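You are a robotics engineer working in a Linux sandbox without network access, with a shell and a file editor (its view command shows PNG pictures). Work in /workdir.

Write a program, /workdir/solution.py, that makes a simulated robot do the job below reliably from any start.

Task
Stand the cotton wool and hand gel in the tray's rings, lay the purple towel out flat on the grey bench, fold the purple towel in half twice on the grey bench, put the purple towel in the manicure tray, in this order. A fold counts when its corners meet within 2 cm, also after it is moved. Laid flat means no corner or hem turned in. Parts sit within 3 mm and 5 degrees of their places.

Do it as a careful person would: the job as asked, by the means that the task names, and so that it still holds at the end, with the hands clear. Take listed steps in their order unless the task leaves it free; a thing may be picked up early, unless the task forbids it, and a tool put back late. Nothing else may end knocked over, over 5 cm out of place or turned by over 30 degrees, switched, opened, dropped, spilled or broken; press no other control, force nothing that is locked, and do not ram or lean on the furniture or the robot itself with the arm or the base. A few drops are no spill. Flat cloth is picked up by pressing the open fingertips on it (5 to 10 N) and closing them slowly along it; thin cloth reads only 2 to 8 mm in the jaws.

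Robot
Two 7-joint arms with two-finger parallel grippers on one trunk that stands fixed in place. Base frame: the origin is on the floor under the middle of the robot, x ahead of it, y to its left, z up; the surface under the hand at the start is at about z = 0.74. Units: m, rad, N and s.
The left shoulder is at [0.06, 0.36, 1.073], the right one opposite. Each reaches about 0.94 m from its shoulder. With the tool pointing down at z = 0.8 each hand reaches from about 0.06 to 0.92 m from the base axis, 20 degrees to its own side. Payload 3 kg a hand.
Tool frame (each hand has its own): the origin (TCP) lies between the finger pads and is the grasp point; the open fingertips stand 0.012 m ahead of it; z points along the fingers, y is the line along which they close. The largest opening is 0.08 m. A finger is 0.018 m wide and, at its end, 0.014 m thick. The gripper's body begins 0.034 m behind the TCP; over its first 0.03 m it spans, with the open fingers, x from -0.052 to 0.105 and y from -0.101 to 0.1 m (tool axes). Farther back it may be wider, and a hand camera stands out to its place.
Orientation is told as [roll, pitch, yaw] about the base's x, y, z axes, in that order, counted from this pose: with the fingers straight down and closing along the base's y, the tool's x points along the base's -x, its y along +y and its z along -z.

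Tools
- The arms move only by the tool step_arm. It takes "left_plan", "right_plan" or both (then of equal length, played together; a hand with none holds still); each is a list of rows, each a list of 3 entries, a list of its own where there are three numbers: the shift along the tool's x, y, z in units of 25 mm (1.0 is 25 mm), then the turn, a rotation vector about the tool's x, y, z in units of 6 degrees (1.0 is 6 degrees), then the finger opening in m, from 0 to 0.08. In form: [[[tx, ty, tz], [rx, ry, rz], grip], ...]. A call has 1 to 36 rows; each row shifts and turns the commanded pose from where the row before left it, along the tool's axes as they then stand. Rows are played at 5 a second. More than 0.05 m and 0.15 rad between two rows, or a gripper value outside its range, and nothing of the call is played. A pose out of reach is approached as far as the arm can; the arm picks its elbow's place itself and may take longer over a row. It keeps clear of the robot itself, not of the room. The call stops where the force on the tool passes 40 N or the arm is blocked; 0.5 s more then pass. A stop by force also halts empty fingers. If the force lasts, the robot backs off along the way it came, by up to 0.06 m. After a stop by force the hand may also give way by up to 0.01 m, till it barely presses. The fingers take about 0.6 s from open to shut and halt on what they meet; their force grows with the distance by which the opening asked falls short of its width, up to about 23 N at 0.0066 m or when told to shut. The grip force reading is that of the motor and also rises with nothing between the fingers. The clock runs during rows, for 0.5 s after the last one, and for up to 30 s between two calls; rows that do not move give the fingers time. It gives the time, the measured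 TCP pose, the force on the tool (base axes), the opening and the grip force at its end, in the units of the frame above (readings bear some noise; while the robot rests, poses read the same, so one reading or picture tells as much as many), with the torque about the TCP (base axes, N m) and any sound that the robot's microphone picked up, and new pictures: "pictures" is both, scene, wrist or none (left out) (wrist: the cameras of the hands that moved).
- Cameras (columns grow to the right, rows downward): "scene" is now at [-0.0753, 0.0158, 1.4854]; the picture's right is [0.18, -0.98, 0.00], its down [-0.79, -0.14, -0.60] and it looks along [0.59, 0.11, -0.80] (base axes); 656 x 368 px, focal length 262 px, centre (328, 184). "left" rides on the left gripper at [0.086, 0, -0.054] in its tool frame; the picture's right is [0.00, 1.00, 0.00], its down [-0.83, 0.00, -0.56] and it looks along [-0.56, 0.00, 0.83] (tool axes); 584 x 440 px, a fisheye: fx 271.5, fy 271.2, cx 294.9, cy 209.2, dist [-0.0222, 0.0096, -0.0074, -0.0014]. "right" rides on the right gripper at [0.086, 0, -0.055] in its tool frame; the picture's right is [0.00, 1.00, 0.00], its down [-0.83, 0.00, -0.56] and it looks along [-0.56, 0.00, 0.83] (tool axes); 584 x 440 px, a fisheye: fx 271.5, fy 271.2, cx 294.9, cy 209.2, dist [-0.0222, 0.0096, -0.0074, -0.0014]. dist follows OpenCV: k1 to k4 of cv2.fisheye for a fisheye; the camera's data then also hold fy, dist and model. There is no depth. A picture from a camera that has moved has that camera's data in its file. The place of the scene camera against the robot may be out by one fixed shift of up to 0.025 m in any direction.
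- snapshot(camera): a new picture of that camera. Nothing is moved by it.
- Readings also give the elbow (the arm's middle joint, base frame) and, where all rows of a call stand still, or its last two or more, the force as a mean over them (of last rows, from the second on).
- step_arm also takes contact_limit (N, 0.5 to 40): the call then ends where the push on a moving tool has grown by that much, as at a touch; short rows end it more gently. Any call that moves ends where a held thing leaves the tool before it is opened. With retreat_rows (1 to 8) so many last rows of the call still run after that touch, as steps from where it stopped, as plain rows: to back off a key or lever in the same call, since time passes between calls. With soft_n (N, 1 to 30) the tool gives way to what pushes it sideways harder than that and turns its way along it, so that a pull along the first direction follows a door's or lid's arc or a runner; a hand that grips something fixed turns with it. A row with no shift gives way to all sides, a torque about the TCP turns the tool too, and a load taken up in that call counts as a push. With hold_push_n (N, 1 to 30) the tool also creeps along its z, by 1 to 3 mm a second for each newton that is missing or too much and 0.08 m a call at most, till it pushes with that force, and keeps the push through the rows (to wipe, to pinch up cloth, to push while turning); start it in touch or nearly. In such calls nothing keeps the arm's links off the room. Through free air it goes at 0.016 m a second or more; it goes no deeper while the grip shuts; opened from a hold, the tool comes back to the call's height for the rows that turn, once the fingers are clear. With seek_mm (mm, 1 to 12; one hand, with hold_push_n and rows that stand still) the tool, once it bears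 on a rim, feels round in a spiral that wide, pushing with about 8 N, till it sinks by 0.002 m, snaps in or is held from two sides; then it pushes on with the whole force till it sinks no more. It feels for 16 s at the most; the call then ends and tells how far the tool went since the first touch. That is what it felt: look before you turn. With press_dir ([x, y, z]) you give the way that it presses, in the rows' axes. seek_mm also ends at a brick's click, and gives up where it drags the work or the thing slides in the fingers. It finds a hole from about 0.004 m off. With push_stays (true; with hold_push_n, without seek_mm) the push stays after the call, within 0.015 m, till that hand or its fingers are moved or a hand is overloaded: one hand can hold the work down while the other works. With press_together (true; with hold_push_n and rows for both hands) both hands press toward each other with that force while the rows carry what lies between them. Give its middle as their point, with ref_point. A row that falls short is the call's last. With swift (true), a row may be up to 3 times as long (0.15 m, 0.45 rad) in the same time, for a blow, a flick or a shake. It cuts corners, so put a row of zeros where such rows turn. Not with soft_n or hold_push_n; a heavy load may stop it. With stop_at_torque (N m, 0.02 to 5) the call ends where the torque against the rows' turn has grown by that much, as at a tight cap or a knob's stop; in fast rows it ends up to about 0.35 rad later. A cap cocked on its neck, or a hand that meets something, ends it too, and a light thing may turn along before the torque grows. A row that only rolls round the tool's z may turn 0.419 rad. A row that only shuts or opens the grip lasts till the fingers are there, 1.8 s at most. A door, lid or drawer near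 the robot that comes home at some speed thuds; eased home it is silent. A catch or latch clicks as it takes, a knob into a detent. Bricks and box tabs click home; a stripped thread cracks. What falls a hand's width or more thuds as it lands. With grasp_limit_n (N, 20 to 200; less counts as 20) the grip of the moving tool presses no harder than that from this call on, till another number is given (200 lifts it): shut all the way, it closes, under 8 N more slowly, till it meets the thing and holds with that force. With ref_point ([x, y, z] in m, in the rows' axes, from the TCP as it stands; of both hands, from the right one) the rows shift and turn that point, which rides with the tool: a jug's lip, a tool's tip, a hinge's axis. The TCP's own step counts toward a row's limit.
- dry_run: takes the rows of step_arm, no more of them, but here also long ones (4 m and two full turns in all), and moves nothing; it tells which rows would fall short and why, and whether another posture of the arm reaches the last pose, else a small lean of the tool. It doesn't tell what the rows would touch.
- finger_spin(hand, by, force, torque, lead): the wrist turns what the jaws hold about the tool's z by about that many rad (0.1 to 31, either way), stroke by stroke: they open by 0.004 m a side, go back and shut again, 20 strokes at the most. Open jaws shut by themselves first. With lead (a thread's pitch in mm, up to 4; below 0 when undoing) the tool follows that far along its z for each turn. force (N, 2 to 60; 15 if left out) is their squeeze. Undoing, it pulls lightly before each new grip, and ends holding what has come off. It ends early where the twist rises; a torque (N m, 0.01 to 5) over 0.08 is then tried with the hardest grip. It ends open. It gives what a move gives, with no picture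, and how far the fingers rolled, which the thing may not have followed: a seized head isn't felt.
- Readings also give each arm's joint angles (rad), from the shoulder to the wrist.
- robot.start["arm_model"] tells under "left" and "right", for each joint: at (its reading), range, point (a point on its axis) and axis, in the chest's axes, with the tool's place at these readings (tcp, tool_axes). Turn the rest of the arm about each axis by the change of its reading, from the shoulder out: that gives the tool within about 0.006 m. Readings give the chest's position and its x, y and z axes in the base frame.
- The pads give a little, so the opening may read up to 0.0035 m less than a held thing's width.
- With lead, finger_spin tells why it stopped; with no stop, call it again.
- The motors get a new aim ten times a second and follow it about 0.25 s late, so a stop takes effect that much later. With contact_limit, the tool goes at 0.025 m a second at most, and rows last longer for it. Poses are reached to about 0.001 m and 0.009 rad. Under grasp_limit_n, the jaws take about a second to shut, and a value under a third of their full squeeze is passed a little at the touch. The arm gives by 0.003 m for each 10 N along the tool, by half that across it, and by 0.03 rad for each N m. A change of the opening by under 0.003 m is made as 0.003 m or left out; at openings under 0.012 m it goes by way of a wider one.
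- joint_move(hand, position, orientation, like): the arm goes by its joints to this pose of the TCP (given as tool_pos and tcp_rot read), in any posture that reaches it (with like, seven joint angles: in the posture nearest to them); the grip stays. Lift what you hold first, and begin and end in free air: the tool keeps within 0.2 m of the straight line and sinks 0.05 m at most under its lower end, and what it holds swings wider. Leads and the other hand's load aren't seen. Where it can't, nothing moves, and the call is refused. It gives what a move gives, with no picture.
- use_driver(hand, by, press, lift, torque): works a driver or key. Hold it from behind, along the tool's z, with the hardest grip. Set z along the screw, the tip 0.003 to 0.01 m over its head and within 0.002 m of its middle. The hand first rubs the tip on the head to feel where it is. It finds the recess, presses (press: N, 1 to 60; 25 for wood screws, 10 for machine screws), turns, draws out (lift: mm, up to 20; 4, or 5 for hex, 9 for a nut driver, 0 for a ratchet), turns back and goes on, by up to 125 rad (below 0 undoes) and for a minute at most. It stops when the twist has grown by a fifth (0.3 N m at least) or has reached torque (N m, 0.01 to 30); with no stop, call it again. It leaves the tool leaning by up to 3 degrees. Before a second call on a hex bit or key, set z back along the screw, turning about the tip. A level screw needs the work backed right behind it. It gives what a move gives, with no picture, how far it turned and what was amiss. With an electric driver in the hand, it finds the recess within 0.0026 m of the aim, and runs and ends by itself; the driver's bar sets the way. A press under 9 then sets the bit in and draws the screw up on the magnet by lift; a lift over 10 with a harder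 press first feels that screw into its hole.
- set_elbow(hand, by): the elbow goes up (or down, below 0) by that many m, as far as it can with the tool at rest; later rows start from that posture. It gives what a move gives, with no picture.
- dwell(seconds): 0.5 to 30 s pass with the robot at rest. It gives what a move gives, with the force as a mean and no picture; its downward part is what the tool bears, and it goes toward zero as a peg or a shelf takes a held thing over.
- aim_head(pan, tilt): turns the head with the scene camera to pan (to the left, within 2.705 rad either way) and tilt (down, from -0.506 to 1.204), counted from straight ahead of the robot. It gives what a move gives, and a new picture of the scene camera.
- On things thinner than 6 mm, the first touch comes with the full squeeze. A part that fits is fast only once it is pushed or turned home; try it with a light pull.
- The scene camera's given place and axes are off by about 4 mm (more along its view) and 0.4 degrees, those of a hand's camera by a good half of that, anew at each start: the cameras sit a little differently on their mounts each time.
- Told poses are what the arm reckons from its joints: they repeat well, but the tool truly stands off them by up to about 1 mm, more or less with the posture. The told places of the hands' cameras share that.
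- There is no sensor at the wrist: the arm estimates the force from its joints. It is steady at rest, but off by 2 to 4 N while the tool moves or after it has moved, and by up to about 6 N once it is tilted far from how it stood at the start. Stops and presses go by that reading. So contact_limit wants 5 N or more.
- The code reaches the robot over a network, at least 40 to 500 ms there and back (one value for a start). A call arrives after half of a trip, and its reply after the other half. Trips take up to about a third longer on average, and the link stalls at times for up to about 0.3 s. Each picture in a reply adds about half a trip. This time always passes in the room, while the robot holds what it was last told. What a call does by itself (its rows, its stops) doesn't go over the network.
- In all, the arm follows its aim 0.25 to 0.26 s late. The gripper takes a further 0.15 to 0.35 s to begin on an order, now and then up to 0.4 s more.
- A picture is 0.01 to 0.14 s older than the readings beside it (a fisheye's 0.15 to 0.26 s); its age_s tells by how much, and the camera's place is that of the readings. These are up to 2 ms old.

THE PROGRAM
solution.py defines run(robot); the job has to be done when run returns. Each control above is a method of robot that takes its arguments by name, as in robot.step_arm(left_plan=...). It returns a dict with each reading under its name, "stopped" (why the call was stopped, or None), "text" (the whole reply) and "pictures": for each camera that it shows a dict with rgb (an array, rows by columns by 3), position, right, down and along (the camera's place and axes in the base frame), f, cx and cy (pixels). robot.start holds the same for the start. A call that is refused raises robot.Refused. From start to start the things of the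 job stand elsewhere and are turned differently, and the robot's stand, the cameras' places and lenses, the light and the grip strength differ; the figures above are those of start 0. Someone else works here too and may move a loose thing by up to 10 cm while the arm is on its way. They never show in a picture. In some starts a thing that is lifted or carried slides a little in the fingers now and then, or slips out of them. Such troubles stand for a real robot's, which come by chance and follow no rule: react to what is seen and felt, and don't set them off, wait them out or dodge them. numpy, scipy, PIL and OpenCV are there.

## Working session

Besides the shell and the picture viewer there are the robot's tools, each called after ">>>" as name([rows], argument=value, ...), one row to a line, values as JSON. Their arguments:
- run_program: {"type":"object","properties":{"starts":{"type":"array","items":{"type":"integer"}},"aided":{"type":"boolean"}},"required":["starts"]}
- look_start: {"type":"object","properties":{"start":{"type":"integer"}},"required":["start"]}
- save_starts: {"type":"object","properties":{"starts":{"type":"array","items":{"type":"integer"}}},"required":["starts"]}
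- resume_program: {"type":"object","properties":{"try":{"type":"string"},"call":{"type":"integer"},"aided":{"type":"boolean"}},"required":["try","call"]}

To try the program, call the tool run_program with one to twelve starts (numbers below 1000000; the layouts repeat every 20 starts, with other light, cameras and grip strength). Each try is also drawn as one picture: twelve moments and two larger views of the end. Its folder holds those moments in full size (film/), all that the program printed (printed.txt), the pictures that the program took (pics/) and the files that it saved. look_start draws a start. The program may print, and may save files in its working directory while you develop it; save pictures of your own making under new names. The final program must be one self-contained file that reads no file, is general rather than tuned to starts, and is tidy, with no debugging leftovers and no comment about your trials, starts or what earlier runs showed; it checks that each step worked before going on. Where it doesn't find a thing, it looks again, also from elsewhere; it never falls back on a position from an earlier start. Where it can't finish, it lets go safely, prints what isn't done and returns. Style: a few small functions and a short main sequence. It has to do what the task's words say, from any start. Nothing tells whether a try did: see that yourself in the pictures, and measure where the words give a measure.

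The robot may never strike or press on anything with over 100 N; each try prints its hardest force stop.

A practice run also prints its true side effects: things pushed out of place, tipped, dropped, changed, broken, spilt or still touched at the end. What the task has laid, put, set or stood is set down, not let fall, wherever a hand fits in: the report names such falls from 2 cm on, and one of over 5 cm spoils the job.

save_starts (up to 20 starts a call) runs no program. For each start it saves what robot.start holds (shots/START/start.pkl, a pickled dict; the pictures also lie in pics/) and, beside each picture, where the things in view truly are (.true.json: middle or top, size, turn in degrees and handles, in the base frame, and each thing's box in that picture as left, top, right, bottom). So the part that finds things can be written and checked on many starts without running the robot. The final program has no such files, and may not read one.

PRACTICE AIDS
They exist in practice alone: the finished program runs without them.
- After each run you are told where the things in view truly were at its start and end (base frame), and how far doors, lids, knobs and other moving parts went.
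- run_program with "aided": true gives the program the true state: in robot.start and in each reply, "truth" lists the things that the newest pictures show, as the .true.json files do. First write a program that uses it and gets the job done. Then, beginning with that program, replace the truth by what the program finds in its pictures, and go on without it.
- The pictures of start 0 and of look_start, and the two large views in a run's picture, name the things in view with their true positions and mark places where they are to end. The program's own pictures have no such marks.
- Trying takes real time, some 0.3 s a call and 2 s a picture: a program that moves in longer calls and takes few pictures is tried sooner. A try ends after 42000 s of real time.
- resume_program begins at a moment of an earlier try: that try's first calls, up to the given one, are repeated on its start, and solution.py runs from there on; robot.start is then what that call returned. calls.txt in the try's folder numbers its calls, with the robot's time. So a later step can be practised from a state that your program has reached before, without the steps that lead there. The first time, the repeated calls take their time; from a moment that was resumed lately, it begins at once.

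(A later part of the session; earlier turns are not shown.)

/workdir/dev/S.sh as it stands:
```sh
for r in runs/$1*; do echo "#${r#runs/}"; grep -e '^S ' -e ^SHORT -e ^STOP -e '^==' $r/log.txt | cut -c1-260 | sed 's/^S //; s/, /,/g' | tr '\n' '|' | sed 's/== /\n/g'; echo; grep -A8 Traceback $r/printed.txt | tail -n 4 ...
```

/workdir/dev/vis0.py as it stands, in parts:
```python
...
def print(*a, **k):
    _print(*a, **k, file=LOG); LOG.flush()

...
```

```bash
cd /workdir; cat dev/lib1.py dev/vis1.py
```

```text
import pickle, time
import cv2
import numpy as np
from scipy.ndimage import gaussian_filter1d
from scipy.spatial.transform import Rotation as Rot

HANDS = ("left", "right")
SHOULDER = {"left": np.array([0.06, 0.36, 1.073]), "right": np.array([0.06, -0.36, 1.073])}
MID_YAW = {"left": np.radians(-50), "right": np.radians(75)}
DOWN = np.diag([-1.0, 1.0, -1.0])
BENCH = 0.74
TIP = 0.012

LOG = open("log.txt", "w")
def log(*a):
    print(*[np.round(x, 4).tolist() if isinstance(x, (np.ndarray, float)) else x for x in a], file=LOG); LOG.flush()

def unit(v): return np.asarray(v, float) / np.linalg.norm(v)
def cross(a, b): return a[..., 0] * b[..., 1] - a[..., 1] * b[..., 0]
def at(p, z): return np.array([p[0], p[1], z])
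def axes(yaw=0.0, pitch=0.0, roll=0.0):
    return Rot.from_euler("xyz", [roll, pitch, yaw]).as_matrix() @ DOWN

def leaned(R, toward, angle):
    return Rot.from_rotvec(np.cross([0, 0, -1], at(unit(toward[:2]), 0)) * angle).as_matrix() @ R

def jaws_along(hand, v, lean=0.0, mid=None):
    mid = MID_YAW[hand] if mid is None else mid
    yaw = (np.arctan2(v[1], v[0]) - mid) % np.pi + mid - np.pi / 2
    return leaned(axes(yaw), v, lean)

def stretch(hand, p, R):
    out = at(p - SHOULDER[hand], 0)
    out = unit(out - R[:, 2] * (out @ R[:, 2]))
    return np.linalg.norm(p - 0.207 * R[:, 2] - 0.088 * out - SHOULDER[hand])

def reachable(hand, p, R, toward=None, least=0.26):
    toward = p - SHOULDER[hand] if toward is None else toward
    options = [leaned(R, toward, s * a) for a in np.arange(0, 0.71, 0.025) for s in (1, -1)]
    miss = [max(0, least - stretch(hand, p, S), stretch(hand, p, S) - 0.705) for S in options]
    return options[int(np.argmin(miss))]

class Short(Exception): pass

class Arms:
    def __init__(self, robot):
        self.robot, self.now = robot, robot.start
        self.grip = {h: (0.0 if self.now[h + "_grip_force"] > 3 else min(0.08, round(self.now[h + "_opening"], 3))) for h in HANDS}
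    def pos(self, h): return np.array(self.now[h + "_tool_pos"])
    def rot(self, h): return axes(*self.now[h + "_tcp_rot"][::-1])
    def rows(self, h, poses):
        p, R, out = self.pos(h), self.rot(h), []
        for q, S, g in poses:
            out.append([(R.T @ (q - p) / 0.025).tolist(), (Rot.from_matrix(R.T @ S).as_rotvec() / np.radians(6)).tolist(), float(g)])
            p, R = q, S
        return out
    def play(self, paths, pictures=None, **kw):
        n = len(next(iter(paths.values())))
        for i in range(0, n, 36):
            part = {h: paths[h][i:i + 36] for h in paths}
            extra = dict(pictures=pictures) if pictures and i + 36 >= n else {}
            self.now = self.robot.step_arm(**{h + "_plan": self.rows(h, part[h]) for h in part}, **kw, **extra)
            for h in part: self.grip[h] = part[h][-1][2]
            if self.now["stopped"]:
                log("STOP", self.now["stopped"][:110]); break
            err = max(np.linalg.norm(self.pos(h) - part[h][-1][0]) for h in part)
            if err > 0.012:
                log("SHORT", err, [l[:200] for l in self.now["text"].split("\n") if "reach" in l or "short" in l or "clear" in l], [self.now[h + "_joint angles"] for h in part]); raise Short()
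        return self.now
    def move(self, goals, speed=0.23, ease=1, rest=0, **kw):
        """goals: hand -> list of (p, R, grip)"""
        ways = {}
        for h, w in goals.items():
            way = [(self.pos(h), self.rot(h), self.grip[h])]
            for goal in (w if isinstance(w, list) else [w]):
                way.append(tuple(old if new is None else new for old, new in zip(way[-1], (*goal, None, None))))
            ways[h] = [(np.array(p, float), R, g) for p, R, g in way]
        m = len(next(iter(ways.values()))) - 1
        legs = [max(max(np.linalg.norm(w[k + 1][0] - w[k][0]) / (speed / 5), Rot.from_matrix(w[k][1].T @ w[k + 1][1]).magnitude() / 0.135, 1e-3) for w in ways.values()) for k in range(m)]
        n = int(np.ceil(sum(legs)))
        run = np.cumsum(np.convolve(np.ones(n), np.ones(ease) / ease)) / n * sum(legs)
        paths = {h: [] for h in ways}
        for s in np.interp(run, np.r_[0, np.cumsum(legs)], np.arange(m + 1)):
            k = min(int(s - 1e-9), m - 1)
            for h, w in ways.items():
                (p, R, _), (q, S, g) = w[k], w[k + 1]
                paths[h].append((p + (q - p) * (s - k), R @ Rot.from_rotvec(Rot.from_matrix(R.T @ S).as_rotvec() * (s - k)).as_matrix(), g))
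        return self.play({h: path + path[-1:] * rest for h, path in paths.items()}, **kw)
    def show(self, tag, hands=HANDS):
        n = self.now
        log(tag, "t=%.0f" % n["t"], *["%s %s Fz%.0f o%.1f J456%s" % (h[0], np.round(self.pos(h), 3).tolist(), n[h + "_wrist_force"][2], 1000 * n[h + "_opening"], np.round(n[h + "_joint angles"][3:6], 1).tolist()) for h in hands])

def truth(r, name, key=None):
    for t in r.get("truth", []):
        if t["name"] == name and (key is None or key in t): return t

def tw(A, tag=""):
    t = truth(A.now, "purple towel")
    if t: log("   T", tag, " ".join("(%d %d %d)" % (c[0] * 1000, c[1] * 1000, c[2] * 1000 - 740) for c in t["own_corners"]), t["lies_open"], "top", round(t["top_z"] * 1000 - 740))
    return t

def project(cam, pts):
    d = np.asarray(pts, float) - cam["position"]
    x, y, z = d @ cam["right"], d @ cam["down"], d @ cam["along"]
    if "dist" in cam:
        r = np.hypot(x, y) + 1e-9
        th = np.arctan2(r, z)
        k = cam["dist"]
        s = th * (1 + k[0] * th**2 + k[1] * th**4 + k[2] * th**6 + k[3] * th**8) / r
        s = np.where(th < 1.2, s, 1e3)
    else:
        s = 1 / np.maximum(z, 1e-6)
    return np.stack([cam["cx"] + cam["f"] * x * s, cam["cy"] + cam.get("fy", cam["f"]) * y * s], -1)

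def top_view(cam, centre, half, z, res=0.001):
    """rows: x decreasing downward, columns: y decreasing to the right"""
    n = int(round(half / res))
    g = (n - np.arange(2 * n + 1)) * res
    X, Y = np.meshgrid(centre[0] + g, centre[1] + g, indexing="ij")
    uv = project(cam, np.stack([X, Y, np.full_like(X, z)], -1)).astype(np.float32)
    return cv2.remap(cam["rgb"], uv[..., 0], uv[..., 1], cv2.INTER_CUBIC)

def over(p, dist, yaw=0.0, pitch=0.0):
    R = axes(yaw, pitch)
    return (np.array([p[0], p[1], p[2] + dist]) - R @ np.array([0.086, 0, -0.054]), R)


def outline(cam, centre, z=0.745, half=0.35):
    im = top_view(cam, centre, half, z).astype(np.float32)
    im = cv2.GaussianBlur(im, (0, 0), 1.0) + 6
    bg, rg = np.log(im[..., 2] / im[..., 1]), np.log(im[..., 0] / im[..., 1])
    grey = (np.abs(bg) < 0.2) & (np.abs(rg) < 0.22) & (im[..., 1] > 50)
    bg -= np.median(bg[grey]); rg -= np.median(rg[grey])
    m = ((bg > 0.27) & (rg > 0.05)).astype(np.uint8)
    m = cv2.morphologyEx(m, cv2.MORPH_CLOSE, np.ones((3, 3)))
    cs, _ = cv2.findContours(m, cv2.RETR_EXTERNAL, cv2.CHAIN_APPROX_NONE)
    c = max(cs, key=cv2.contourArea)[:, 0, :].astype(float)
    n = int(round(half / 0.001))
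    P = np.stack([centre[0] + (n - c[:, 1]) * 0.001, centre[1] + (n - c[:, 0]) * 0.001], -1)
    from scipy.ndimage import gaussian_filter1d
    P = gaussian_filter1d(P, 1.2, axis=0, mode="wrap")
    Q = np.vstack([P, P[:1]]); s = np.r_[0, np.cumsum(np.linalg.norm(np.diff(Q, axis=0), axis=1))]
    t = np.arange(0, s[-1], 0.001)
    P = np.stack([np.interp(t, s, Q[:, 0]), np.interp(t, s, Q[:, 1])], -1)
    area = 0.5 * np.sum(P[:, 0] * np.roll(P[:, 1], -1) - P[:, 1] * np.roll(P[:, 0], -1))
    return (P if area > 0 else P[::-1]), abs(area)


def corners(P):
    n = len(P); a = P - np.roll(P, 15, 0); b = np.roll(P, -15, 0) - P
    turn = np.arctan2(cross(a, b), np.sum(a * b, 1))
    out = []
    for i in range(n):
        if turn[i] > 0.7 and turn[i] >= turn[np.arange(i - 15, i + 16) % n].max():
            L = []
            for sg in (-1, 1):
                seg = P[(i + sg * np.arange(5, 32)) % n]; m = seg.mean(0)
                _, sv, vt = np.linalg.svd(seg - m); d = vt[0] * np.sign(vt[0] @ (seg[-1] - seg[0]))
                L.append((m, d, sv[1] / np.sqrt(len(seg))))
            (m0, d0, e0), (m1, d1, e1) = L
            tip = m0 + d0 * cross(m1 - m0, d1) / cross(d0, d1)
            out.append(dict(i=i, p=tip, back=d0, fore=d1, angle=np.degrees(np.arccos(d0 @ d1)), blunt=np.linalg.norm(P - tip, axis=1).min(), bent=max(e0, e1)))
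    return out
```

```bash
cd /workdir; cat dev/cloth2.py dev/e8.py
```

```text
import os
X, Y = np.array([1.0, 0.0]), np.array([0.0, 1.0])
PARK = {"left": (np.array([0.47, 0.27, 0.95]), axes(-1.0)), "right": (np.array([0.48, -0.48, 1.0]), axes(1.2))}
SHOTS = []
RNG = np.random.default_rng(int.from_bytes(os.urandom(4), "little"))
def pick(name, *v):
    x = v[RNG.integers(len(v))]; log("S", name, x); return x

def K(A): return np.array(truth(A.now, "purple towel")["own_corners"])
def keep(A, tag):
    t = tw(A, tag); SHOTS.append((tag, A.now["pictures"], t)); pickle.dump(SHOTS, open("shots.pkl", "wb"))

def survey(A, c, dist=0.33):
    p, R = over(at(c, BENCH), dist, np.pi / 2, 0.4)
    r = A.move({"right": (p, R, 0.08), "left": PARK["left"]}, rest=1, pictures="wrist"); keep(A, "survey")
    P, area = outline(r["pictures"]["right"], c)
    return P, corners(P), K(A)[:, :2]

def pinch(A, G, z, w=0.04, depth=0.03, tilt=0.0, end=0.005, n=5, sweep=1.0):
    def pose(h, o, k=0):
        e, v, R = G[h]
        off = depth - (sweep * o + (1 - sweep) * w) / 2
        return at(e + v * off + np.array([-v[1], v[0]]) * 0.0005 * (k % 2) * (1 - sweep), z + (o / 2 + 0.014) * np.sin(tilt)), leaned(R, v, tilt)
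    goals = {}
    for h in G:
        p, R = pose(h, w); top = p + [0, 0, 0.06]
        goals[h] = [(top, reachable(h, top, R, least=0.245), w), (p + [0, 0, 0.02], R)]
    A.move(goals)
    A.move({h: pose(h, w) for h in G}, speed=0.05); t = A.now["t"]; F = [round(A.now[h + "_wrist_force"][2]) for h in G]
    paths = {h: [(*pose(h, o, k + 1), o if o > 0.0125 and o > end + 1e-6 else 0.0) for k, o in enumerate(np.linspace(w, end, n + 1)[1:])] for h in G}
    A.play({h: paths[h] + paths[h][-1:] * 2 for h in G}, pictures="wrist"); keep(A, "pinched")
    log("S pinch F", F, "o", [round(A.now[h + "_opening"] * 1000, 1) for h in G], "dt %.1f" % (A.now["t"] - t))

def flatten(A, C, k, y0):
    cl, cr = (min(C, key=lambda q: np.linalg.norm(q["p"] - k[i])) for i in (2, 3))
    G = {}
    for h, q, u, v in (("left", cl, cl["fore"], cl["back"]), ("right", cr, cr["back"], cr["fore"])):
        nrm = np.array([-u[1], u[0]]); nrm *= np.sign(nrm @ v)
        G[h] = (q["p"] + 0.016 * u, nrm, jaws_along(h, nrm))
    pinch(A, G, 0.7545)
    side = {"left": 0.121, "right": -0.121}
    def both(W, **kw):
        A.move({h: [(np.array([x, y0 + side[h], z]), reachable(h, np.array([x, y0 + side[h], z]), jaws_along(h, X), X)) for x, z in W] for h in HANDS}, **kw)
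    both([(0.44, 0.88), (0.38, 1.05), (0.27, 1.195)], speed=0.17, ease=5, rest=5); A.show("hang"); tw(A)
    both([(0.285, 1.175), (0.345, 1.135), (0.43, 1.08), (0.52, 1.0), (0.61, 0.88), (0.675, 0.79), (0.70, 0.77), (0.725, 0.765)], speed=0.15, ease=3); tw(A, "laid")
    A.move({h: (None, None, 0.035) for h in HANDS}); tw(A, "opened")
    both([(0.76, 0.766), (0.775, 0.79), (0.72, 0.88)], speed=0.1, rest=1, pictures="wrist"); keep(A, "brushed")
    log("S flat", truth(A.now, "purple towel")["lies_open"], np.round(K(A)[:, 0] * 1000), np.round(K(A)[:, 2] * 1000 - 740))

def release(A, out, w):
    A.move({h: (None, None, w) for h in out}); tw(A, "opened")
    goals = {}
    for h in out:
        p = A.pos(h) + [0, 0, 0.03]; q = p + [0, 0, 0.09]
        goals[h] = [(p, reachable(h, p, A.rot(h))), (q, reachable(h, q, out[h]))]
    A.move(goals, speed=0.15, rest=1, pictures="wrist"); keep(A, "released")

def rel(A, d, tag):
    k = (K(A) - K(A)[0]) * 1000
    log("S", tag, "a", np.round(k[1:, :2] @ d).astype(int).tolist(), "c", np.round(k[1:, :2] @ [-d[1], d[0]]).astype(int).tolist(), "z", np.round(K(A)[:, 2] * 1000 - 740).astype(int).tolist(), "top", round(truth(A.now, "purple towel")["top_z"] * 1000 - 740))

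def lay(A, E, d, z0, zend, lean, floor=0.765, via=0.0):
    """E: hand -> (end xy, R); z0: TCP height at which the cloth touches"""
    D = 0.07 + 1.15 * (z0 - 0.03 - zend)
    def tilt(z): return max([0.0] + [a for a in np.arange(0, lean + 1e-6, 0.02) if z + 0.034 * np.cos(a) - 0.1 * np.sin(a) > floor])
    A.move({h: [(at(A.pos(h), z0 + 0.025 + via), R), (at(e - d * (D + 0.02), z0 + 0.025 + via), leaned(R, -d, lean))] for h, (e, R) in E.items()}, speed=0.15, ease=3, rest=4, pictures="both"); A.show("hang", E); keep(A, "hang"); rel(A, d, "hang")
    W = [(D - 0.03, z0 - 0.012)] + list(zip(np.linspace(D - 0.07, 0, 5), np.linspace(z0 - 0.03, zend, 5)))
    A.move({h: [(at(e - d * s, z), leaned(R, -d, tilt(z))) for s, z in W] for h, (e, R) in E.items()}, speed=0.12, ease=2, pictures="both"); A.show("down", E); keep(A, "down")
    release(A, {h: E[h][1] for h in E}, 0.075); rel(A, d, "laid")

def fold1(A, k, y0):
    near = sorted(k, key=lambda p: p[0])[:2]; far = sorted(k, key=lambda p: p[0])[2:]
    a, b = np.mean(near, 0), np.mean(far, 0)
    u = unit(b - a); v = np.array([-u[1], u[0]])
    w, inset, lean, bias = 0.05, 0.025, 0, 0.003
    P = {"left": a + inset * u - bias * v, "right": b - inset * u - bias * v}
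    G = {h: (P[h], v, jaws_along(h, v, mid=m)) for h, m in zip(HANDS, (0, np.pi))}
    A.move({"left": [([P["left"][0] + 0.05, y0 + 0.16, 0.90], axes(-0.5)), (at(P["left"], 0.88), G["left"][2])], "right": [([P["right"][0], y0 - 0.12, 0.90], axes(2.4)), (at(P["right"], 0.88), G["right"][2])]})
    pinch(A, G, 0.7545, w=w, depth=w / 2, sweep=0, n=int(w / 0.008))
    m, half = (P["left"] + P["right"]) / 2, np.linalg.norm(P["left"] - P["right"]) / 2
    E = {h: (np.array([0.54 + s * half, y0 + 0.06]), axes(np.pi * (s > 0))) for h, s in (("left", -1), ("right", 1))}
    lay(A, E, Y, 0.88, 0.772, lean)

def fold2(A, k, y0):
    near = sorted(k, key=lambda p: p[0])[:2]; far = sorted(k, key=lambda p: p[0])[2:]
    a, b = np.mean(near, 0), np.mean(far, 0)
    u = unit(b - a); v = np.array([-u[1], u[0]])
    depth, across = pick("depth2", 0.033, 0.045), pick("across", 0.03, 0.05)
    e, T = b + v * across, a + v * across
    R = jaws_along("right", u)
    A.move({"right": [(None,), (at(e, 0.88), R)], "left": [([0.42, y0 + 0.2, 0.95], axes(-0.5)), PARK["left"]]})
    pinch(A, {"right": (e, -u, R)}, 0.7535, w=depth + 0.012, depth=depth, tilt=0.12, end=0.008); rel(A, u, "pinched")
    M, r = (e + T) / 2, np.linalg.norm(e - T) / 2 - (depth - 0.012)
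    pts = [at(M + u * r * f * np.cos(np.radians(g)), 0.765 + r * f * np.sin(np.radians(g))) for g, f in [(20, 0.95), (50, 0.85), (90, 0.86), (125, 0.93), (150, 0.97), (168, 0.99)]] + [at(M - u * r, 0.776)]
    k0 = K(A)
    A.move({"right": [(p, reachable("right", p, R, X, 0.25)) for p in pts]}, speed=0.14, ease=2, pictures="wrist"); keep(A, "down"); rel(A, u, "down"); log("S o", round(A.now["right_opening"] * 1000, 1), "dragged", np.round((K(A) - k0)[0] * 1000))
    p = A.pos("right"); U = at(u, 0)
    A.move({"right": (p - 0.012 * U, None, 0.04)}, speed=0.02, rest=1, pictures="wrist"); keep(A, "opened"); rel(A, u, "opened")
    pts = [p - (depth + 0.012) * U, p - (depth + 0.025) * U + [0, 0, 0.025], p - 0.02 * U + [0, 0, 0.12]]
    A.move({"right": [(q, reachable("right", q, R, X, 0.25)) for q in pts]}, speed=0.08, rest=1, pictures="wrist"); keep(A, "brushed"); rel(A, u, "brushed")
    return u, v

def transfer(A, comp, u, v):
    k = K(A)[:, :2]; c = k.mean(0)
    p, R = over(at(c + [0.05, 0.03], BENCH), 0.2, np.pi / 2, 0.3)
    r = A.move({"left": [(None,), (p, R)], "right": [PARK["right"], PARK["right"]]}, rest=1, pictures="wrist"); keep(A, "survey")
    w, across = pick("w3", 0.06, 0.078), pick("across3", 0.04, 0.06)
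    e = c + v * across + u * (((k - c) @ u).max() + 0.012)
    R = jaws_along("left", u, mid=np.pi / 2)
    pinch(A, {"left": (e, u, R)}, 0.768, w=w, depth=w, sweep=0, end=0.012, n=7)
    rel(A, u, "pinched")
    d = np.array([-np.sin(np.radians(comp["yaw"])), np.cos(np.radians(comp["yaw"]))]); d *= np.sign(d @ [1, -0.8])
    R = axes(np.arctan2(d[1], d[0]) - np.pi / 2)
    A.move({"left": [(A.pos("left") + [0.01, 0, 0.05],), (at(A.pos("left") + [0.10, 0, 0], 0.97),), (at(A.pos("left") + [0.10, 0.08, 0], 0.97), axes(0))]}, speed=0.12)
    side = np.array([-d[1], d[0]]) * (0.068 - across)
    lay(A, {"left": (np.array(comp["top"][:2]) + d * 0.07 + side, R)}, d, 0.925, 0.783, 0, via=0.02)
    p, R = over(at(comp["top"], BENCH), 0.25, np.arctan2(d[1], d[0]) - np.pi / 2, 0.3)
    A.move({"left": (p, R)}, rest=1, pictures="wrist"); keep(A, "survey")
def run(robot):
    A = Arms(robot); t0 = time.time()
    c = np.array(tw(A)["centre"]); y0 = truth(A.now, "grey bench")["top"][1] + 0.31 - 0.115
    comp = truth(A.now, "manicure tray", "top")
    try:
        P, C, k = survey(A, c + [-0.03, -0.04, 0], 0.28)
        flatten(A, C, k, y0); log("== fold1")
        fold1(A, K(A)[:, :2], y0); log("== fold2")
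        u, v = fold2(A, K(A)[:, :2], y0); log("== transfer")
        transfer(A, comp, u, v)
    except Short: pass
    log("wall", time.time() - t0)
```

```bash
cd /workdir; sh dev/S.sh 014 | head -60; ls runs | tail -20; python3 - <<'E'
import pickle,glob
f=sorted(glob.glob('runs/014_*/shots.pkl'))[0]
S=pickle.load(open(f,'rb'))
for i,(tag,p,t) in enumerate(S): print(i,tag,list(p))
print(S[-1][2])
E
```

```text
#014_start101
pinch F [3,1] o [5.8,4.5] dt 2.4|flat 1.0 [319.0,327.0,758.0,755.0] [5.0,3.0,3.0,14.0]|
fold1|pinch F [5,5] o [3.9,4.2] dt 5.0|hang a [13,16,-6] c [-6,-435,-433] z [29,27,26,26] top 165|laid a [20,16,2] c [-2,-437,-436] z [9,3,3,12] top 33|
fold2|depth2 0.045|across 0.05|pinch F [1] o [5.8] dt 2.0|pinched a [1,404,401] c [20,34,12] z [9,3,28,41] top 41|down a [0,36,8] c [19,34,18] z [9,3,49,61] top 61|o 5.6 dragged [1.0,0.0,0.0]|opened a [1,1,-31] c [19,37,12] z [9,3,38,33] top 59|brushed a [0,-11,-34] c [19,20,5] z [8,3,20,5] top 41|
transfer|w3 0.078|across3 0.06|pinch F [4] o [15.1] dt 4.1|pinched a [1,-1,-31] c [18,23,7] z [7,3,23,6] top 48|hang a [-6,17,12] c [-20,-18,-11] z [165,150,194,140] top 247|laid a [-21,50,-15] c [-16,-11,-7] z [13,8,7,7] top 69|
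#014_start103
pinch F [6,4] o [4.3,4.2] dt 2.0|flat 1.0 [320.0,328.0,762.0,754.0] [5.0,4.0,4.0,13.0]|
fold1|pinch F [5,5] o [8.2,4.1] dt 9.0|hang a [12,17,-15] c [-4,-431,-430] z [25,24,25,28] top 163|laid a [12,14,-1] c [-1,-433,-433] z [11,3,9,14] top 36|
fold2|depth2 0.045|across 0.05|pinch F [2] o [9.1] dt 2.0|pinched a [1,405,419] c [13,22,17] z [11,3,5,10] top 40|down a [1,50,60] c [13,23,13] z [10,3,23,31] top 61|o 9.0 dragged [1.0,1.0,-1.0]|opened a [0,39,-26] c [13,15,5] z [9,3,26,51] top 55|brushed a [1,-29,-43] c [13,9,3] z [8,3,17,5] top 33|
transfer|w3 0.06|across3 0.04|pinch F [2] o [15.0] dt 3.8|pinched a [-1,-24,-39] c [12,10,1] z [7,2,19,8] top 39|hang a [-10,22,7] c [-4,-19,-7] z [187,168,191,160] top 238|laid a [-29,52,-10] c [-6,-16,-6] z [12,9,7,7] top 46|
#014_start104
pinch F [5,5] o [2.6,5.3] dt 2.0|flat 1.0 [305.0,307.0,739.0,742.0] [3.0,6.0,3.0,11.0]|
fold1|pinch F [4,3] o [3.8,4.1] dt 4.2|hang a [17,14,-11] c [-4,-434,-431] z [27,26,29,29] top 165|laid a [12,14,2] c [0,-434,-433] z [10,3,3,14] top 34|
fold2|depth2 0.033|across 0.05|pinch F [0] o [6.2] dt 2.0|pinched a [-1,411,412] c [12,25,4] z [10,3,20,37] top 37|down a [-1,20,-9] c [12,28,11] z [9,3,45,55] top 58|o 5.8 dragged [0.0,0.0,-1.0]|opened a [0,-5,-35] c [12,8,7] z [8,3,42,31] top 57|brushed a [0,-22,-37] c [12,7,5] z [8,3,16,4] top 36|
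transfer|w3 0.06|across3 0.04|pinch F [4] o [13.7] dt 3.5|pinched a [-5,-17,-31] c [11,6,2] z [10,3,18,7] top 43|hang a [4,14,13] c [-29,-4,2] z [187,166,192,168] top 241|laid a [-24,41,-9] c [-23,-10,5] z [13,8,8,7] top 56|
#014_start107
pinch F [2,4] o [3.4,3.4] dt 2.1|flat 1.0 [305.0,311.0,747.0,741.0] [3.0,3.0,3.0,7.0]|
fold1|pinch F [2,3] o [3.8,4.2] dt 4.0|hang a [14,10,-8] c [-3,-436,-431] z [27,26,28,31] top 165|laid a [11,17,2] c [-2,-437,-435] z [10,3,4,9] top 38|
fold2|depth2 0.045|across 0.05|pinch F [-1] o [6.8] dt 2.1|pinched a [2,398,399] c [11,26,13] z [9,3,25,40] top 40|down a [2,36,23] c [12,25,14] z [7,3,39,60] top 60|o 6.1 dragged [0.0,0.0,-2.0]|opened a [1,12,-30] c [11,23,15] z [9,3,41,42] top 55|brushed a [2,-4,-35] c [11,16,12] z [6,3,22,3] top 57|
transfer|w3 0.078|across3 0.04|pinch F [2] o [17.9] dt 5.2|pinched a [-7,0,-36] c [11,18,14] z [10,3,19,10] top 54|hang a [-12,6,18] c [-12,-14,-3] z [188,163,204,158] top 248|laid a [-36,49,-15] c [-15,-10,-4] z [13,7,10,7] top 68|
#014_start110
pinch F [3,2] o [3.1,6.0] dt 2.3|flat 1.0 [323.0,303.0,738.0,756.0] [5.0,4.0,3.0,13.0]|
fold1|pinch F [5,4] o [4.3,4.8] dt 5.5|hang a [19,14,-8] c [-5,-437,-433] z [27,28,27,26] top 165|laid a [12,13,2] c [-1,-435,-433] z [10,3,3,15] top 43|
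fold2|depth2 0.033|across 0.03|pinch F [0] o [7.2] dt 2.2|pinched a [0,405,399] c [12,16,5] z [10,3,4,38] top 43|down a [0,20,8] c [12,16,5] z [6,2,23,55] top 55|o 7.2 dragged [1.0,0.0,-4.0]|opened a [0,-7,-25] c [12,14,5] z [9,3,42,49] top 54|brushed a [0,-22,-40] c [12,13,4] z [8,3,17,5] top 45|
transfer|w3 0.078|across3 0.04|pinch F [3] o [18.0] dt 4.1|pinched a [1,-14,-36] c [12,14,5] z [8,3,22,7] top 48|hang a [-15,15,9] c [-8,2,7] z [170,157,189,148] top 242|laid a [-21,93,-9] c [-8,-7,4] z [13,8,7,7] top 59|
#014_start113
pinch F [4,2] o [2.9,5.8] dt 1.9|flat 1.0 [324.0,320.0,753.0,758.0] [5.0,7.0,3.0,13.0]|
fold1|pinch F [6,5] o [4.3,4.9] dt 5.1|hang a [13,11,-9] c [-7,-436,-433] z [27,26,29,27] top 165|laid a [10,15,1] c [1,-434,-433] z [13,3,3,14] top 36|
fold2|depth2 0.045|across 0.03|pinch F [-1] o [4.1] dt 1.9|pinched a [-1,400,388] c [9,19,4] z [13,3,4,38] top 39|down a [0,189,27] c [9,-63,5] z [13,3,3,51] top 51|o 3.8 dragged [-1.0,0.0,0.0]|opened a [0,188,6] c [9,-65,9] z [13,3,3,44] top 49|brushed a [1,179,-18] c [9,-67,23] z [12,3,3,30] top 48|
transfer|w3 0.078|across3 0.06|pinch F [3] o [7.2] dt 8.0|pinched a [0,187,-13] c [10,-69,25] z [12,3,3,29] top 45|SHORT 0.0858 ['left hand out of reach,approached as far as the arm can: row 9 (row 9: joint 7 at its end (1 is at the shoulder); short by 0.015 m and 0.0 rad)'] [[1.312,1.496,-1.653,0.817,1.571,1.681,2.068]]|
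012_start109
013_start100
013_start102
013_start103
013_start105
013_start108
013_start111
013_start114
013_start117
014_start101
014_start103
014_start104
014_start107
014_start110
014_start113
015_start101
015_start104
015_start106
015_start109
015_start112
0 survey ['right', 'left']
1 pinched ['right', 'left']
2 brushed ['right', 'left']
3 pinched ['right', 'left']
4 hang ['scene', 'right', 'left']
5 down ['scene', 'right', 'left']
6 released ['right', 'left']
7 pinched ['right']
8 down ['right']
9 opened ['right']
10 brushed ['right']
11 survey ['right', 'left']
12 pinched ['left']
13 hang ['scene', 'left']
14 down ['scene', 'left']
15 released ['left']
16 survey ['left']
{'name': 'purple towel', 'centre': [0.593, 0.233, 0.764], 'corners': [[0.505, 0.3, 0.749], [0.511, 0.163, 0.76], [0.679, 0.178, 0.758], [0.662, 0.299, 0.758]], 'top_z': 0.809, 'own_corners': [[0.628, 0.292, 0.753], [0.607, 0.276, 0.748], [0.678, 0.281, 0.747], [0.613, 0.285, 0.747]], 'lies_open': 0.22}
```

```bash
cd /workdir; cat dev/sh.py; cat dev/S.sh; cat shots/0/pics/*scene.true.json | head -c 3500
```

```text
# usage: sh.py cols scale run:idx:cam ...
import sys,pickle,cv2,numpy as np
cols,sc=int(sys.argv[1]),float(sys.argv[2]); ims=[]; C={}
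for a in sys.argv[3:]:
    run,idx,cams=a.split(':')
    if run not in C: C[run]=pickle.load(open(f'runs/{run}/shots.pkl','rb'))
    S=C[run]
    if idx=='?': print([(i,s[0],''.join(k[0] for k in s[1])) for i,s in enumerate(S)]); continue
    for i in idx.split(','):
        for c in cams:
            tag,P,t=S[int(i)]; name={'l':'left','r':'right','s':'scene'}[c]
            if name not in P: continue
            im=P[name]['rgb'][:,:,::-1].astype(np.float32)
            im=im[20:380,52:532] if c!='s' else cv2.resize(im[110:290,220:460],(480,360),interpolation=cv2.INTER_CUBIC)
            im=np.clip(255*(im/np.percentile(im,99.5))**0.8,0,255).astype(np.uint8)
            im=cv2.resize(im,None,fx=sc,fy=sc,interpolation=cv2.INTER_AREA); cv2.putText(im,f'{run[9:]} {i} {tag} {c}',(3,14),0,0.45,(0,255,255),1); ims.append(im)
if ims:
    while len(ims)%cols: ims.append(np.zeros_like(ims[0]))
    cv2.imwrite('dev/v.png',np.vstack([np.hstack(ims[i:i+cols]) for i in range(0,len(ims),cols)]))
for r in runs/$1*; do echo "#${r#runs/}"; grep -e '^S ' -e ^SHORT -e ^STOP -e '^==' $r/log.txt | cut -c1-260 | sed 's/^S //; s/, /,/g' | tr '\n' '|' | sed 's/== /\n/g'; echo; grep -A8 Traceback $r/printed.txt | tail -n 4; done
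{"time_s": 0.0, "things": [{"name": "manicure tray", "centre": [0.489, 0.246, 0.75], "size": [0.29, 0.33, 0.02], "yaw": -5.0, "tilt": 0, "foot_top_z": [0.74, 0.76], "box": [235, 146, 346, 226]}, {"name": "cotton wool jar", "centre": [0.528, 0.494, 0.774], "size": [0.052, 0.052, 0.068], "yaw": -118.0, "tilt": 0, "foot_top_z": [0.74, 0.808], "box": [221, 150, 241, 172]}, {"name": "hand gel bottle", "centre": [0.43, 0.487, 0.784], "size": [0.034, 0.034, 0.088], "yaw": -101.0, "tilt": 0, "foot_top_z": [0.74, 0.828], "box": [214, 170, 230, 191]}, {"name": "purple towel", "centre": [0.497, -0.038, 0.761], "corners": [[0.383, -0.006, 0.747], [0.375, -0.159, 0.754], [0.604, -0.081, 0.75], [0.522, 0.079, 0.764]], "top_z": 0.802, "own_corners": [[0.565, -0.018, 0.743], [0.523, 0.059, 0.743], [0.428, 0.068, 0.744], [0.375, -0.159, 0.754]], "lies_open": 0.31, "box": [340, 167, 410, 226]}, {"name": "grey bench", "top": [0.647, -0.31, 0.74], "size": [2.06, 0.782], "yaw": 90.0}, {"name": "manicure tray", "top": [0.532, 0.242, 0.744], "size": [0.192, 0.32], "yaw": 175.0}, {"name": "green lacquer bottle", "centre": [0.676, -0.39, 0.774], "size": [0.03, 0.03, 0.068], "yaw": -90.0, "tilt": 0, "foot_top_z": [0.74, 0.808], "box": [463, 153, 477, 170]}, {"name": "yellow powder jar", "centre": [0.611, -0.39, 0.761], "size": [0.03, 0.03, 0.042], "yaw": -90.0, "tilt": 0, "foot_top_z": [0.74, 0.782], "box": [466, 170, 479, 183]}, {"name": "red lacquer bottle", "centre": [0.741, -0.39, 0.774], "size": [0.03, 0.03, 0.068], "yaw": -90.0, "tilt": 0, "foot_top_z": [0.74, 0.808], "box": [461, 141, 474, 157]}, {"name": "black powder jar", "centre": [0.546, -0.39, 0.761], "size": [0.03, 0.03, 0.042], "yaw": -90.0, "tilt": 0, "foot_top_z": [0.74, 0.782], "box": [468, 184, 483, 198]}]}
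```

```bash
cd /workdir; python3 dev/sh.py 4 0.8 014_start104:2:r 014_start104:4,5:s 014_start104:6:l 014_start104:7,8,9,10:r 014_start104:11:l 014_start104:12,15,16:l
```

```text
/workdir/dev/sh.py:15: RuntimeWarning: invalid value encountered in power
  im=np.clip(255*(im/np.percentile(im,99.5))**0.8,0,255).astype(np.uint8)
/workdir/dev/sh.py:15: RuntimeWarning: invalid value encountered in cast
  im=np.clip(255*(im/np.percentile(im,99.5))**0.8,0,255).astype(np.uint8)
```

View /workdir/dev/v.png

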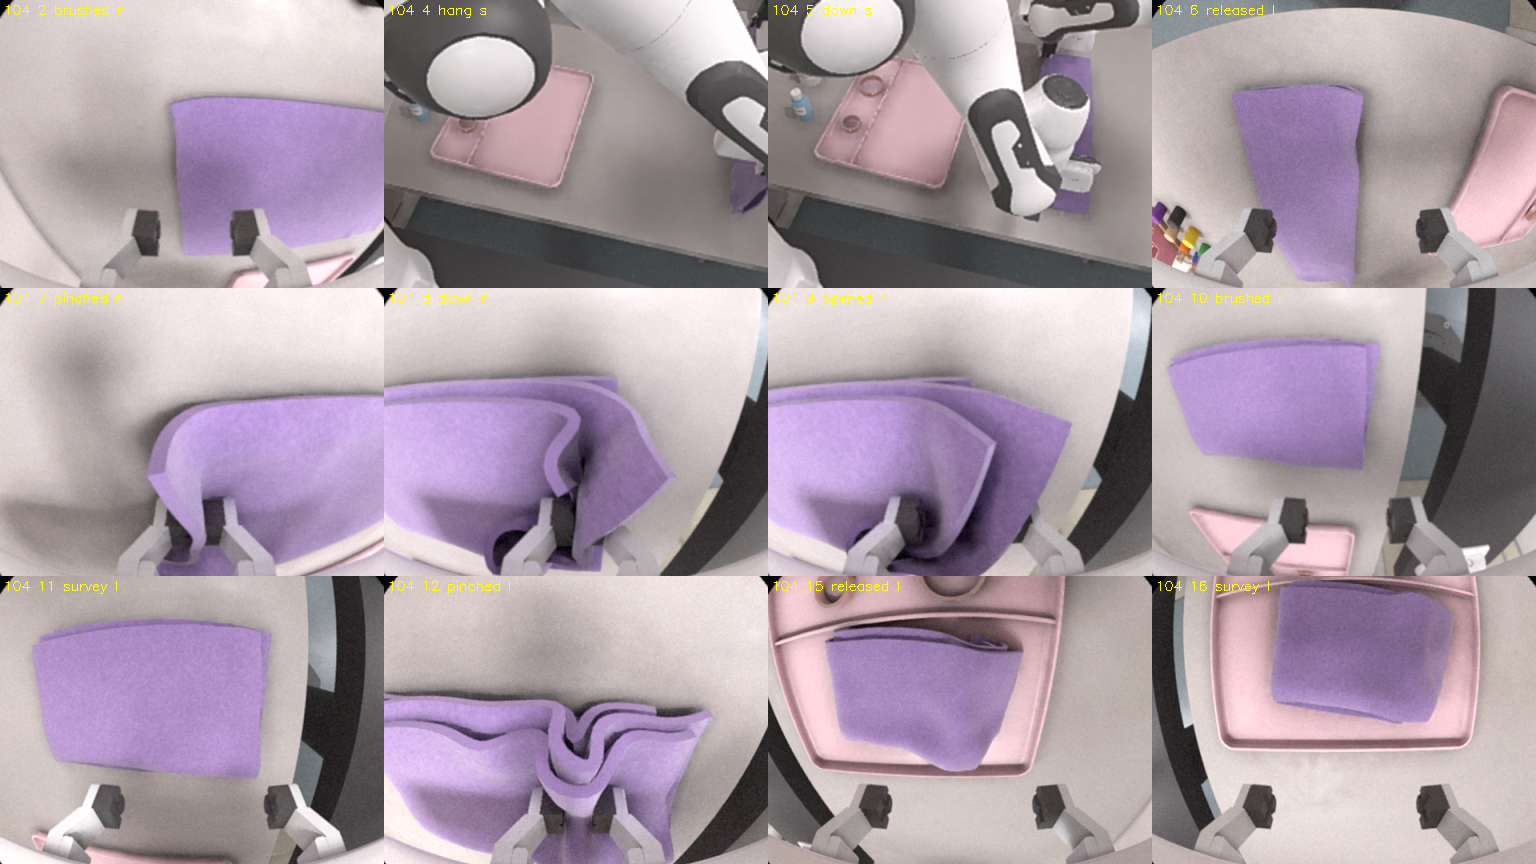

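View /workdir/start0/pics/000_scene.png

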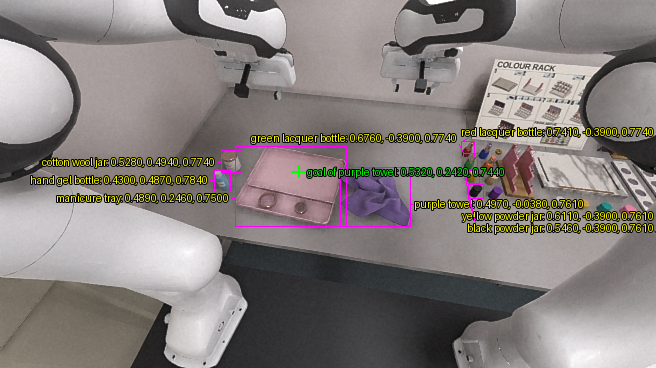

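```bash
cd /workdir; sh dev/S.sh 013 | grep -v '^pinch F.*flat' | cut -c1-520; python3 dev/sh.py 1 1 013_start103:?:l
```

```text
#013_start100
fold1|w1 0.04|inset 0.035|lean1 0|pinch F [5,6] o [0.3,3.3] dt 7.9|STOP stopped in row 3 (left hand): the held thing left the tool; the commanded pose is now the measured one|hang along [0,274,262,52] across [0,11,-424,-432] z [4,3,3,10] top 69|laid along [0,276,180,104] across [0,-14,-438,-418] z [3,3,3,13] top 36|
fold2|w2 0.07|across 0.068|lean2 0.4|pinch F [0] o [0.0] dt 3.6|hang along [0,14,438,418] across [0,276,180,104] z [3,3,3,13] top 36|laid along [0,14,438,418] across [0,276,180,104] z [3,3,3,13] top 36|
transfer|pinch F [9] o [8.4] dt 2.9|hang along [0,10,-70,-47] across [0,37,84,23] z [23,7,44,83] top 244|laid along [0,8,-79,-23] across [0,28,62,2] z [10,6,14,24] top 77|
#013_start102
fold1|w1 0.04|inset 0.018|lean1 0|pinch F [4,3] o [3.9,3.1] dt 3.6|hang along [0,8,-11,-33] across [0,-7,-439,-434] z [36,28,26,27] top 158|laid along [0,-2,5,-10] across [0,-6,-438,-435] z [11,3,7,15] top 21|
fold2|w2 0.07|across 0.068|lean2 0.4|pinch F [3] o [11.3] dt 4.9|hang along [0,9,35,30] across [0,13,10,-7] z [30,22,3,11] top 238|laid along [0,-3,-32,-5] across [0,16,23,1] z [21,14,3,3] top 41|
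transfer|pinch F [0] o [10.5] dt 2.9|hang along [0,21,44,71] across [0,34,40,54] z [83,63,24,7] top 260|laid along [0,-9,-35,9] across [0,32,30,52] z [21,25,7,6] top 36|
#013_start103
fold1|w1 0.04|inset 0.018|lean1 0|pinch F [4,7] o [4.4,7.2] dt 7.2|hang along [0,9,14,-15] across [0,-1,-434,-433] z [24,24,24,27] top 161|laid along [0,8,7,-2] across [0,1,-435,-434] z [11,3,3,16] top 20|
fold2|w2 0.07|across 0.045|lean2 0.8|pinch F [4] o [9.7] dt 4.5|hang along [0,-7,3,25] across [0,36,33,23] z [52,16,12,17] top 237|laid along [0,-29,-24,-14] across [0,32,30,15] z [6,12,7,4] top 39|
transfer|pinch F [1] o [9.5] dt 2.7|hang along [0,1,21,36] across [0,44,27,34] z [98,55,53,39] top 260|laid along [0,-32,-29,-36] across [0,40,21,26] z [12,19,13,7] top 40|
#013_start105
fold1|w1 0.05|inset 0.035|lean1 0.5|pinch F [4,2] o [4.2,3.9] dt 13.7|hang along [0,10,19,-15] across [0,-5,-430,-432] z [29,25,28,32] top 165|laid along [0,9,5,-5] across [0,-2,-437,-434] z [10,3,3,15] top 36|
fold2|w2 0.07|across 0.045|lean2 0.8|STOP stopped in row 7 (right hand): the held thing left the tool; the commanded pose is now the measured one|pinch F [3] o [11.2] dt 5.4|hang along [0,1,6,28] across [0,24,24,20] z [50,30,26,28] top 242|laid along [0,-7,-5,5] across [0,20,20,14] z [20,13,8,3] top 36|
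transfer|pinch F [0] o [9.6] dt 2.3|hang along [0,3,13,27] across [0,32,22,30] z [69,47,41,20] top 256|laid along [0,-15,-14,-25] across [0,31,20,32] z [19,19,13,7] top 39|
#013_start108
fold1|w1 0.05|inset 0.035|lean1 0.5|pinch F [8,1] o [4.1,4.1] dt 5.5|hang along [0,10,10,-10] across [0,-3,-432,-433] z [31,29,30,32] top 166|laid along [0,9,13,3] across [0,0,-435,-433] z [11,3,4,15] top 35|
fold2|w2 0.055|across 0.045|lean2 0.8|pinch F [4] o [9.5] dt 4.9|hang along [0,-5,13,33] across [0,31,21,5] z [50,16,13,24] top 240|laid along [0,-28,-23,-1] across [0,34,20,1] z [14,10,3,3] top 41|
transfer|pinch F [2] o [8.8] dt 2.2|hang along [0,-5,15,32] across [0,42,7,21] z [77,39,36,26] top 251|laid along [0,-32,-21,-29] across [0,43,5,20] z [18,17,11,7] top 44|
#013_start111
fold1|w1 0.05|inset 0.035|lean1 0|pinch F [5,8] o [4.4,4.2] dt 5.5|hang along [0,9,11,-20] across [0,-3,-435,-433] z [28,28,26,30] top 165|laid along [0,8,10,2] across [0,-1,-436,-435] z [12,3,3,10] top 44|
fold2|w2 0.055|across 0.068|lean2 0.8|pinch F [3] o [10.5] dt 3.7|hang along [0,-5,8,22] across [0,38,37,34] z [41,7,4,5] top 233|laid along [0,-26,-21,-6] across [0,37,34,27] z [3,9,3,5] top 39|
transfer|pinch F [2] o [13.0] dt 2.3|hang along [0,-8,23,27] across [0,48,13,24] z [74,38,39,19] top 252|laid along [0,-31,-25,-5] across [0,51,11,19] z [18,16,7,7] top 41|
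#013_start114
fold1|w1 0.04|inset 0.018|lean1 0|pinch F [7,4] o [3.9,4.4] dt 3.8|hang along [0,7,2,-25] across [0,-4,-433,-432] z [26,26,24,27] top 162|laid along [0,11,8,-2] across [0,-3,-439,-437] z [9,3,7,11] top 30|
fold2|w2 0.055|across 0.068|lean2 0.4|pinch F [4] o [8.8] dt 4.2|hang along [0,2,23,22] across [0,27,28,15] z [39,23,3,10] top 237|laid along [0,-10,-37,-10] across [0,29,38,19] z [12,14,3,3] top 38|
transfer|pinch F [-1] o [10.7] dt 2.2|hang along [0,-1,17,24] across [0,36,33,16] z [81,62,28,30] top 259|laid along [0,-10,-39,-24] across [0,35,27,13] z [8,19,7,8] top 41|
#013_start117
fold1|w1 0.05|inset 0.035|lean1 0|pinch F [4,6] o [4.5,4.2] dt 4.0|hang along [0,20,9,-12] across [0,-2,-433,-433] z [29,29,28,26] top 165|laid along [0,10,18,-1] across [0,3,-433,-434] z [12,3,5,9] top 35|
fold2|w2 0.055|across 0.045|lean2 0.8|pinch F [5] o [10.2] dt 3.7|hang along [0,-1,6,22] across [0,39,41,28] z [48,13,11,10] top 235|laid along [0,-26,-23,-17] across [0,36,38,23] z [3,13,8,6] top 39|
transfer|pinch F [0] o [12.3] dt 2.7|hang along [0,-10,21,25] across [0,49,10,19] z [88,50,53,21] top 254|laid along [0,-33,-25,-30] across [0,54,10,18] z [19,18,12,8] top 41|
[(0, 'survey', 'rl'), (1, 'pinched', 'rl'), (2, 'brushed', 'rl'), (3, 'pinched', 'rl'), (4, 'hang', 'srl'), (5, 'down', 'srl'), (6, 'released', 'rl'), (7, 'pinched', 'r'), (8, 'hang', 'sr'), (9, 'down', 'sr'), (10, 'released', 'r'), (11, 'survey', 'rl'), (12, 'pinched', 'l'), (13, 'hang', 'sl'), (14, 'down', 'sl'), (15, 'released', 'l'), (16, 'survey', 'l')]
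```

```bash
cd /workdir; python3 dev/sh.py 4 0.8 013_start103:7,8,9:r 013_start103:11:l 013_start111:7,8,9:r 013_start111:11:l 013_start105:7,8,9:r 013_start105:11:l 2>/dev/null
```

```text
(no output)
```

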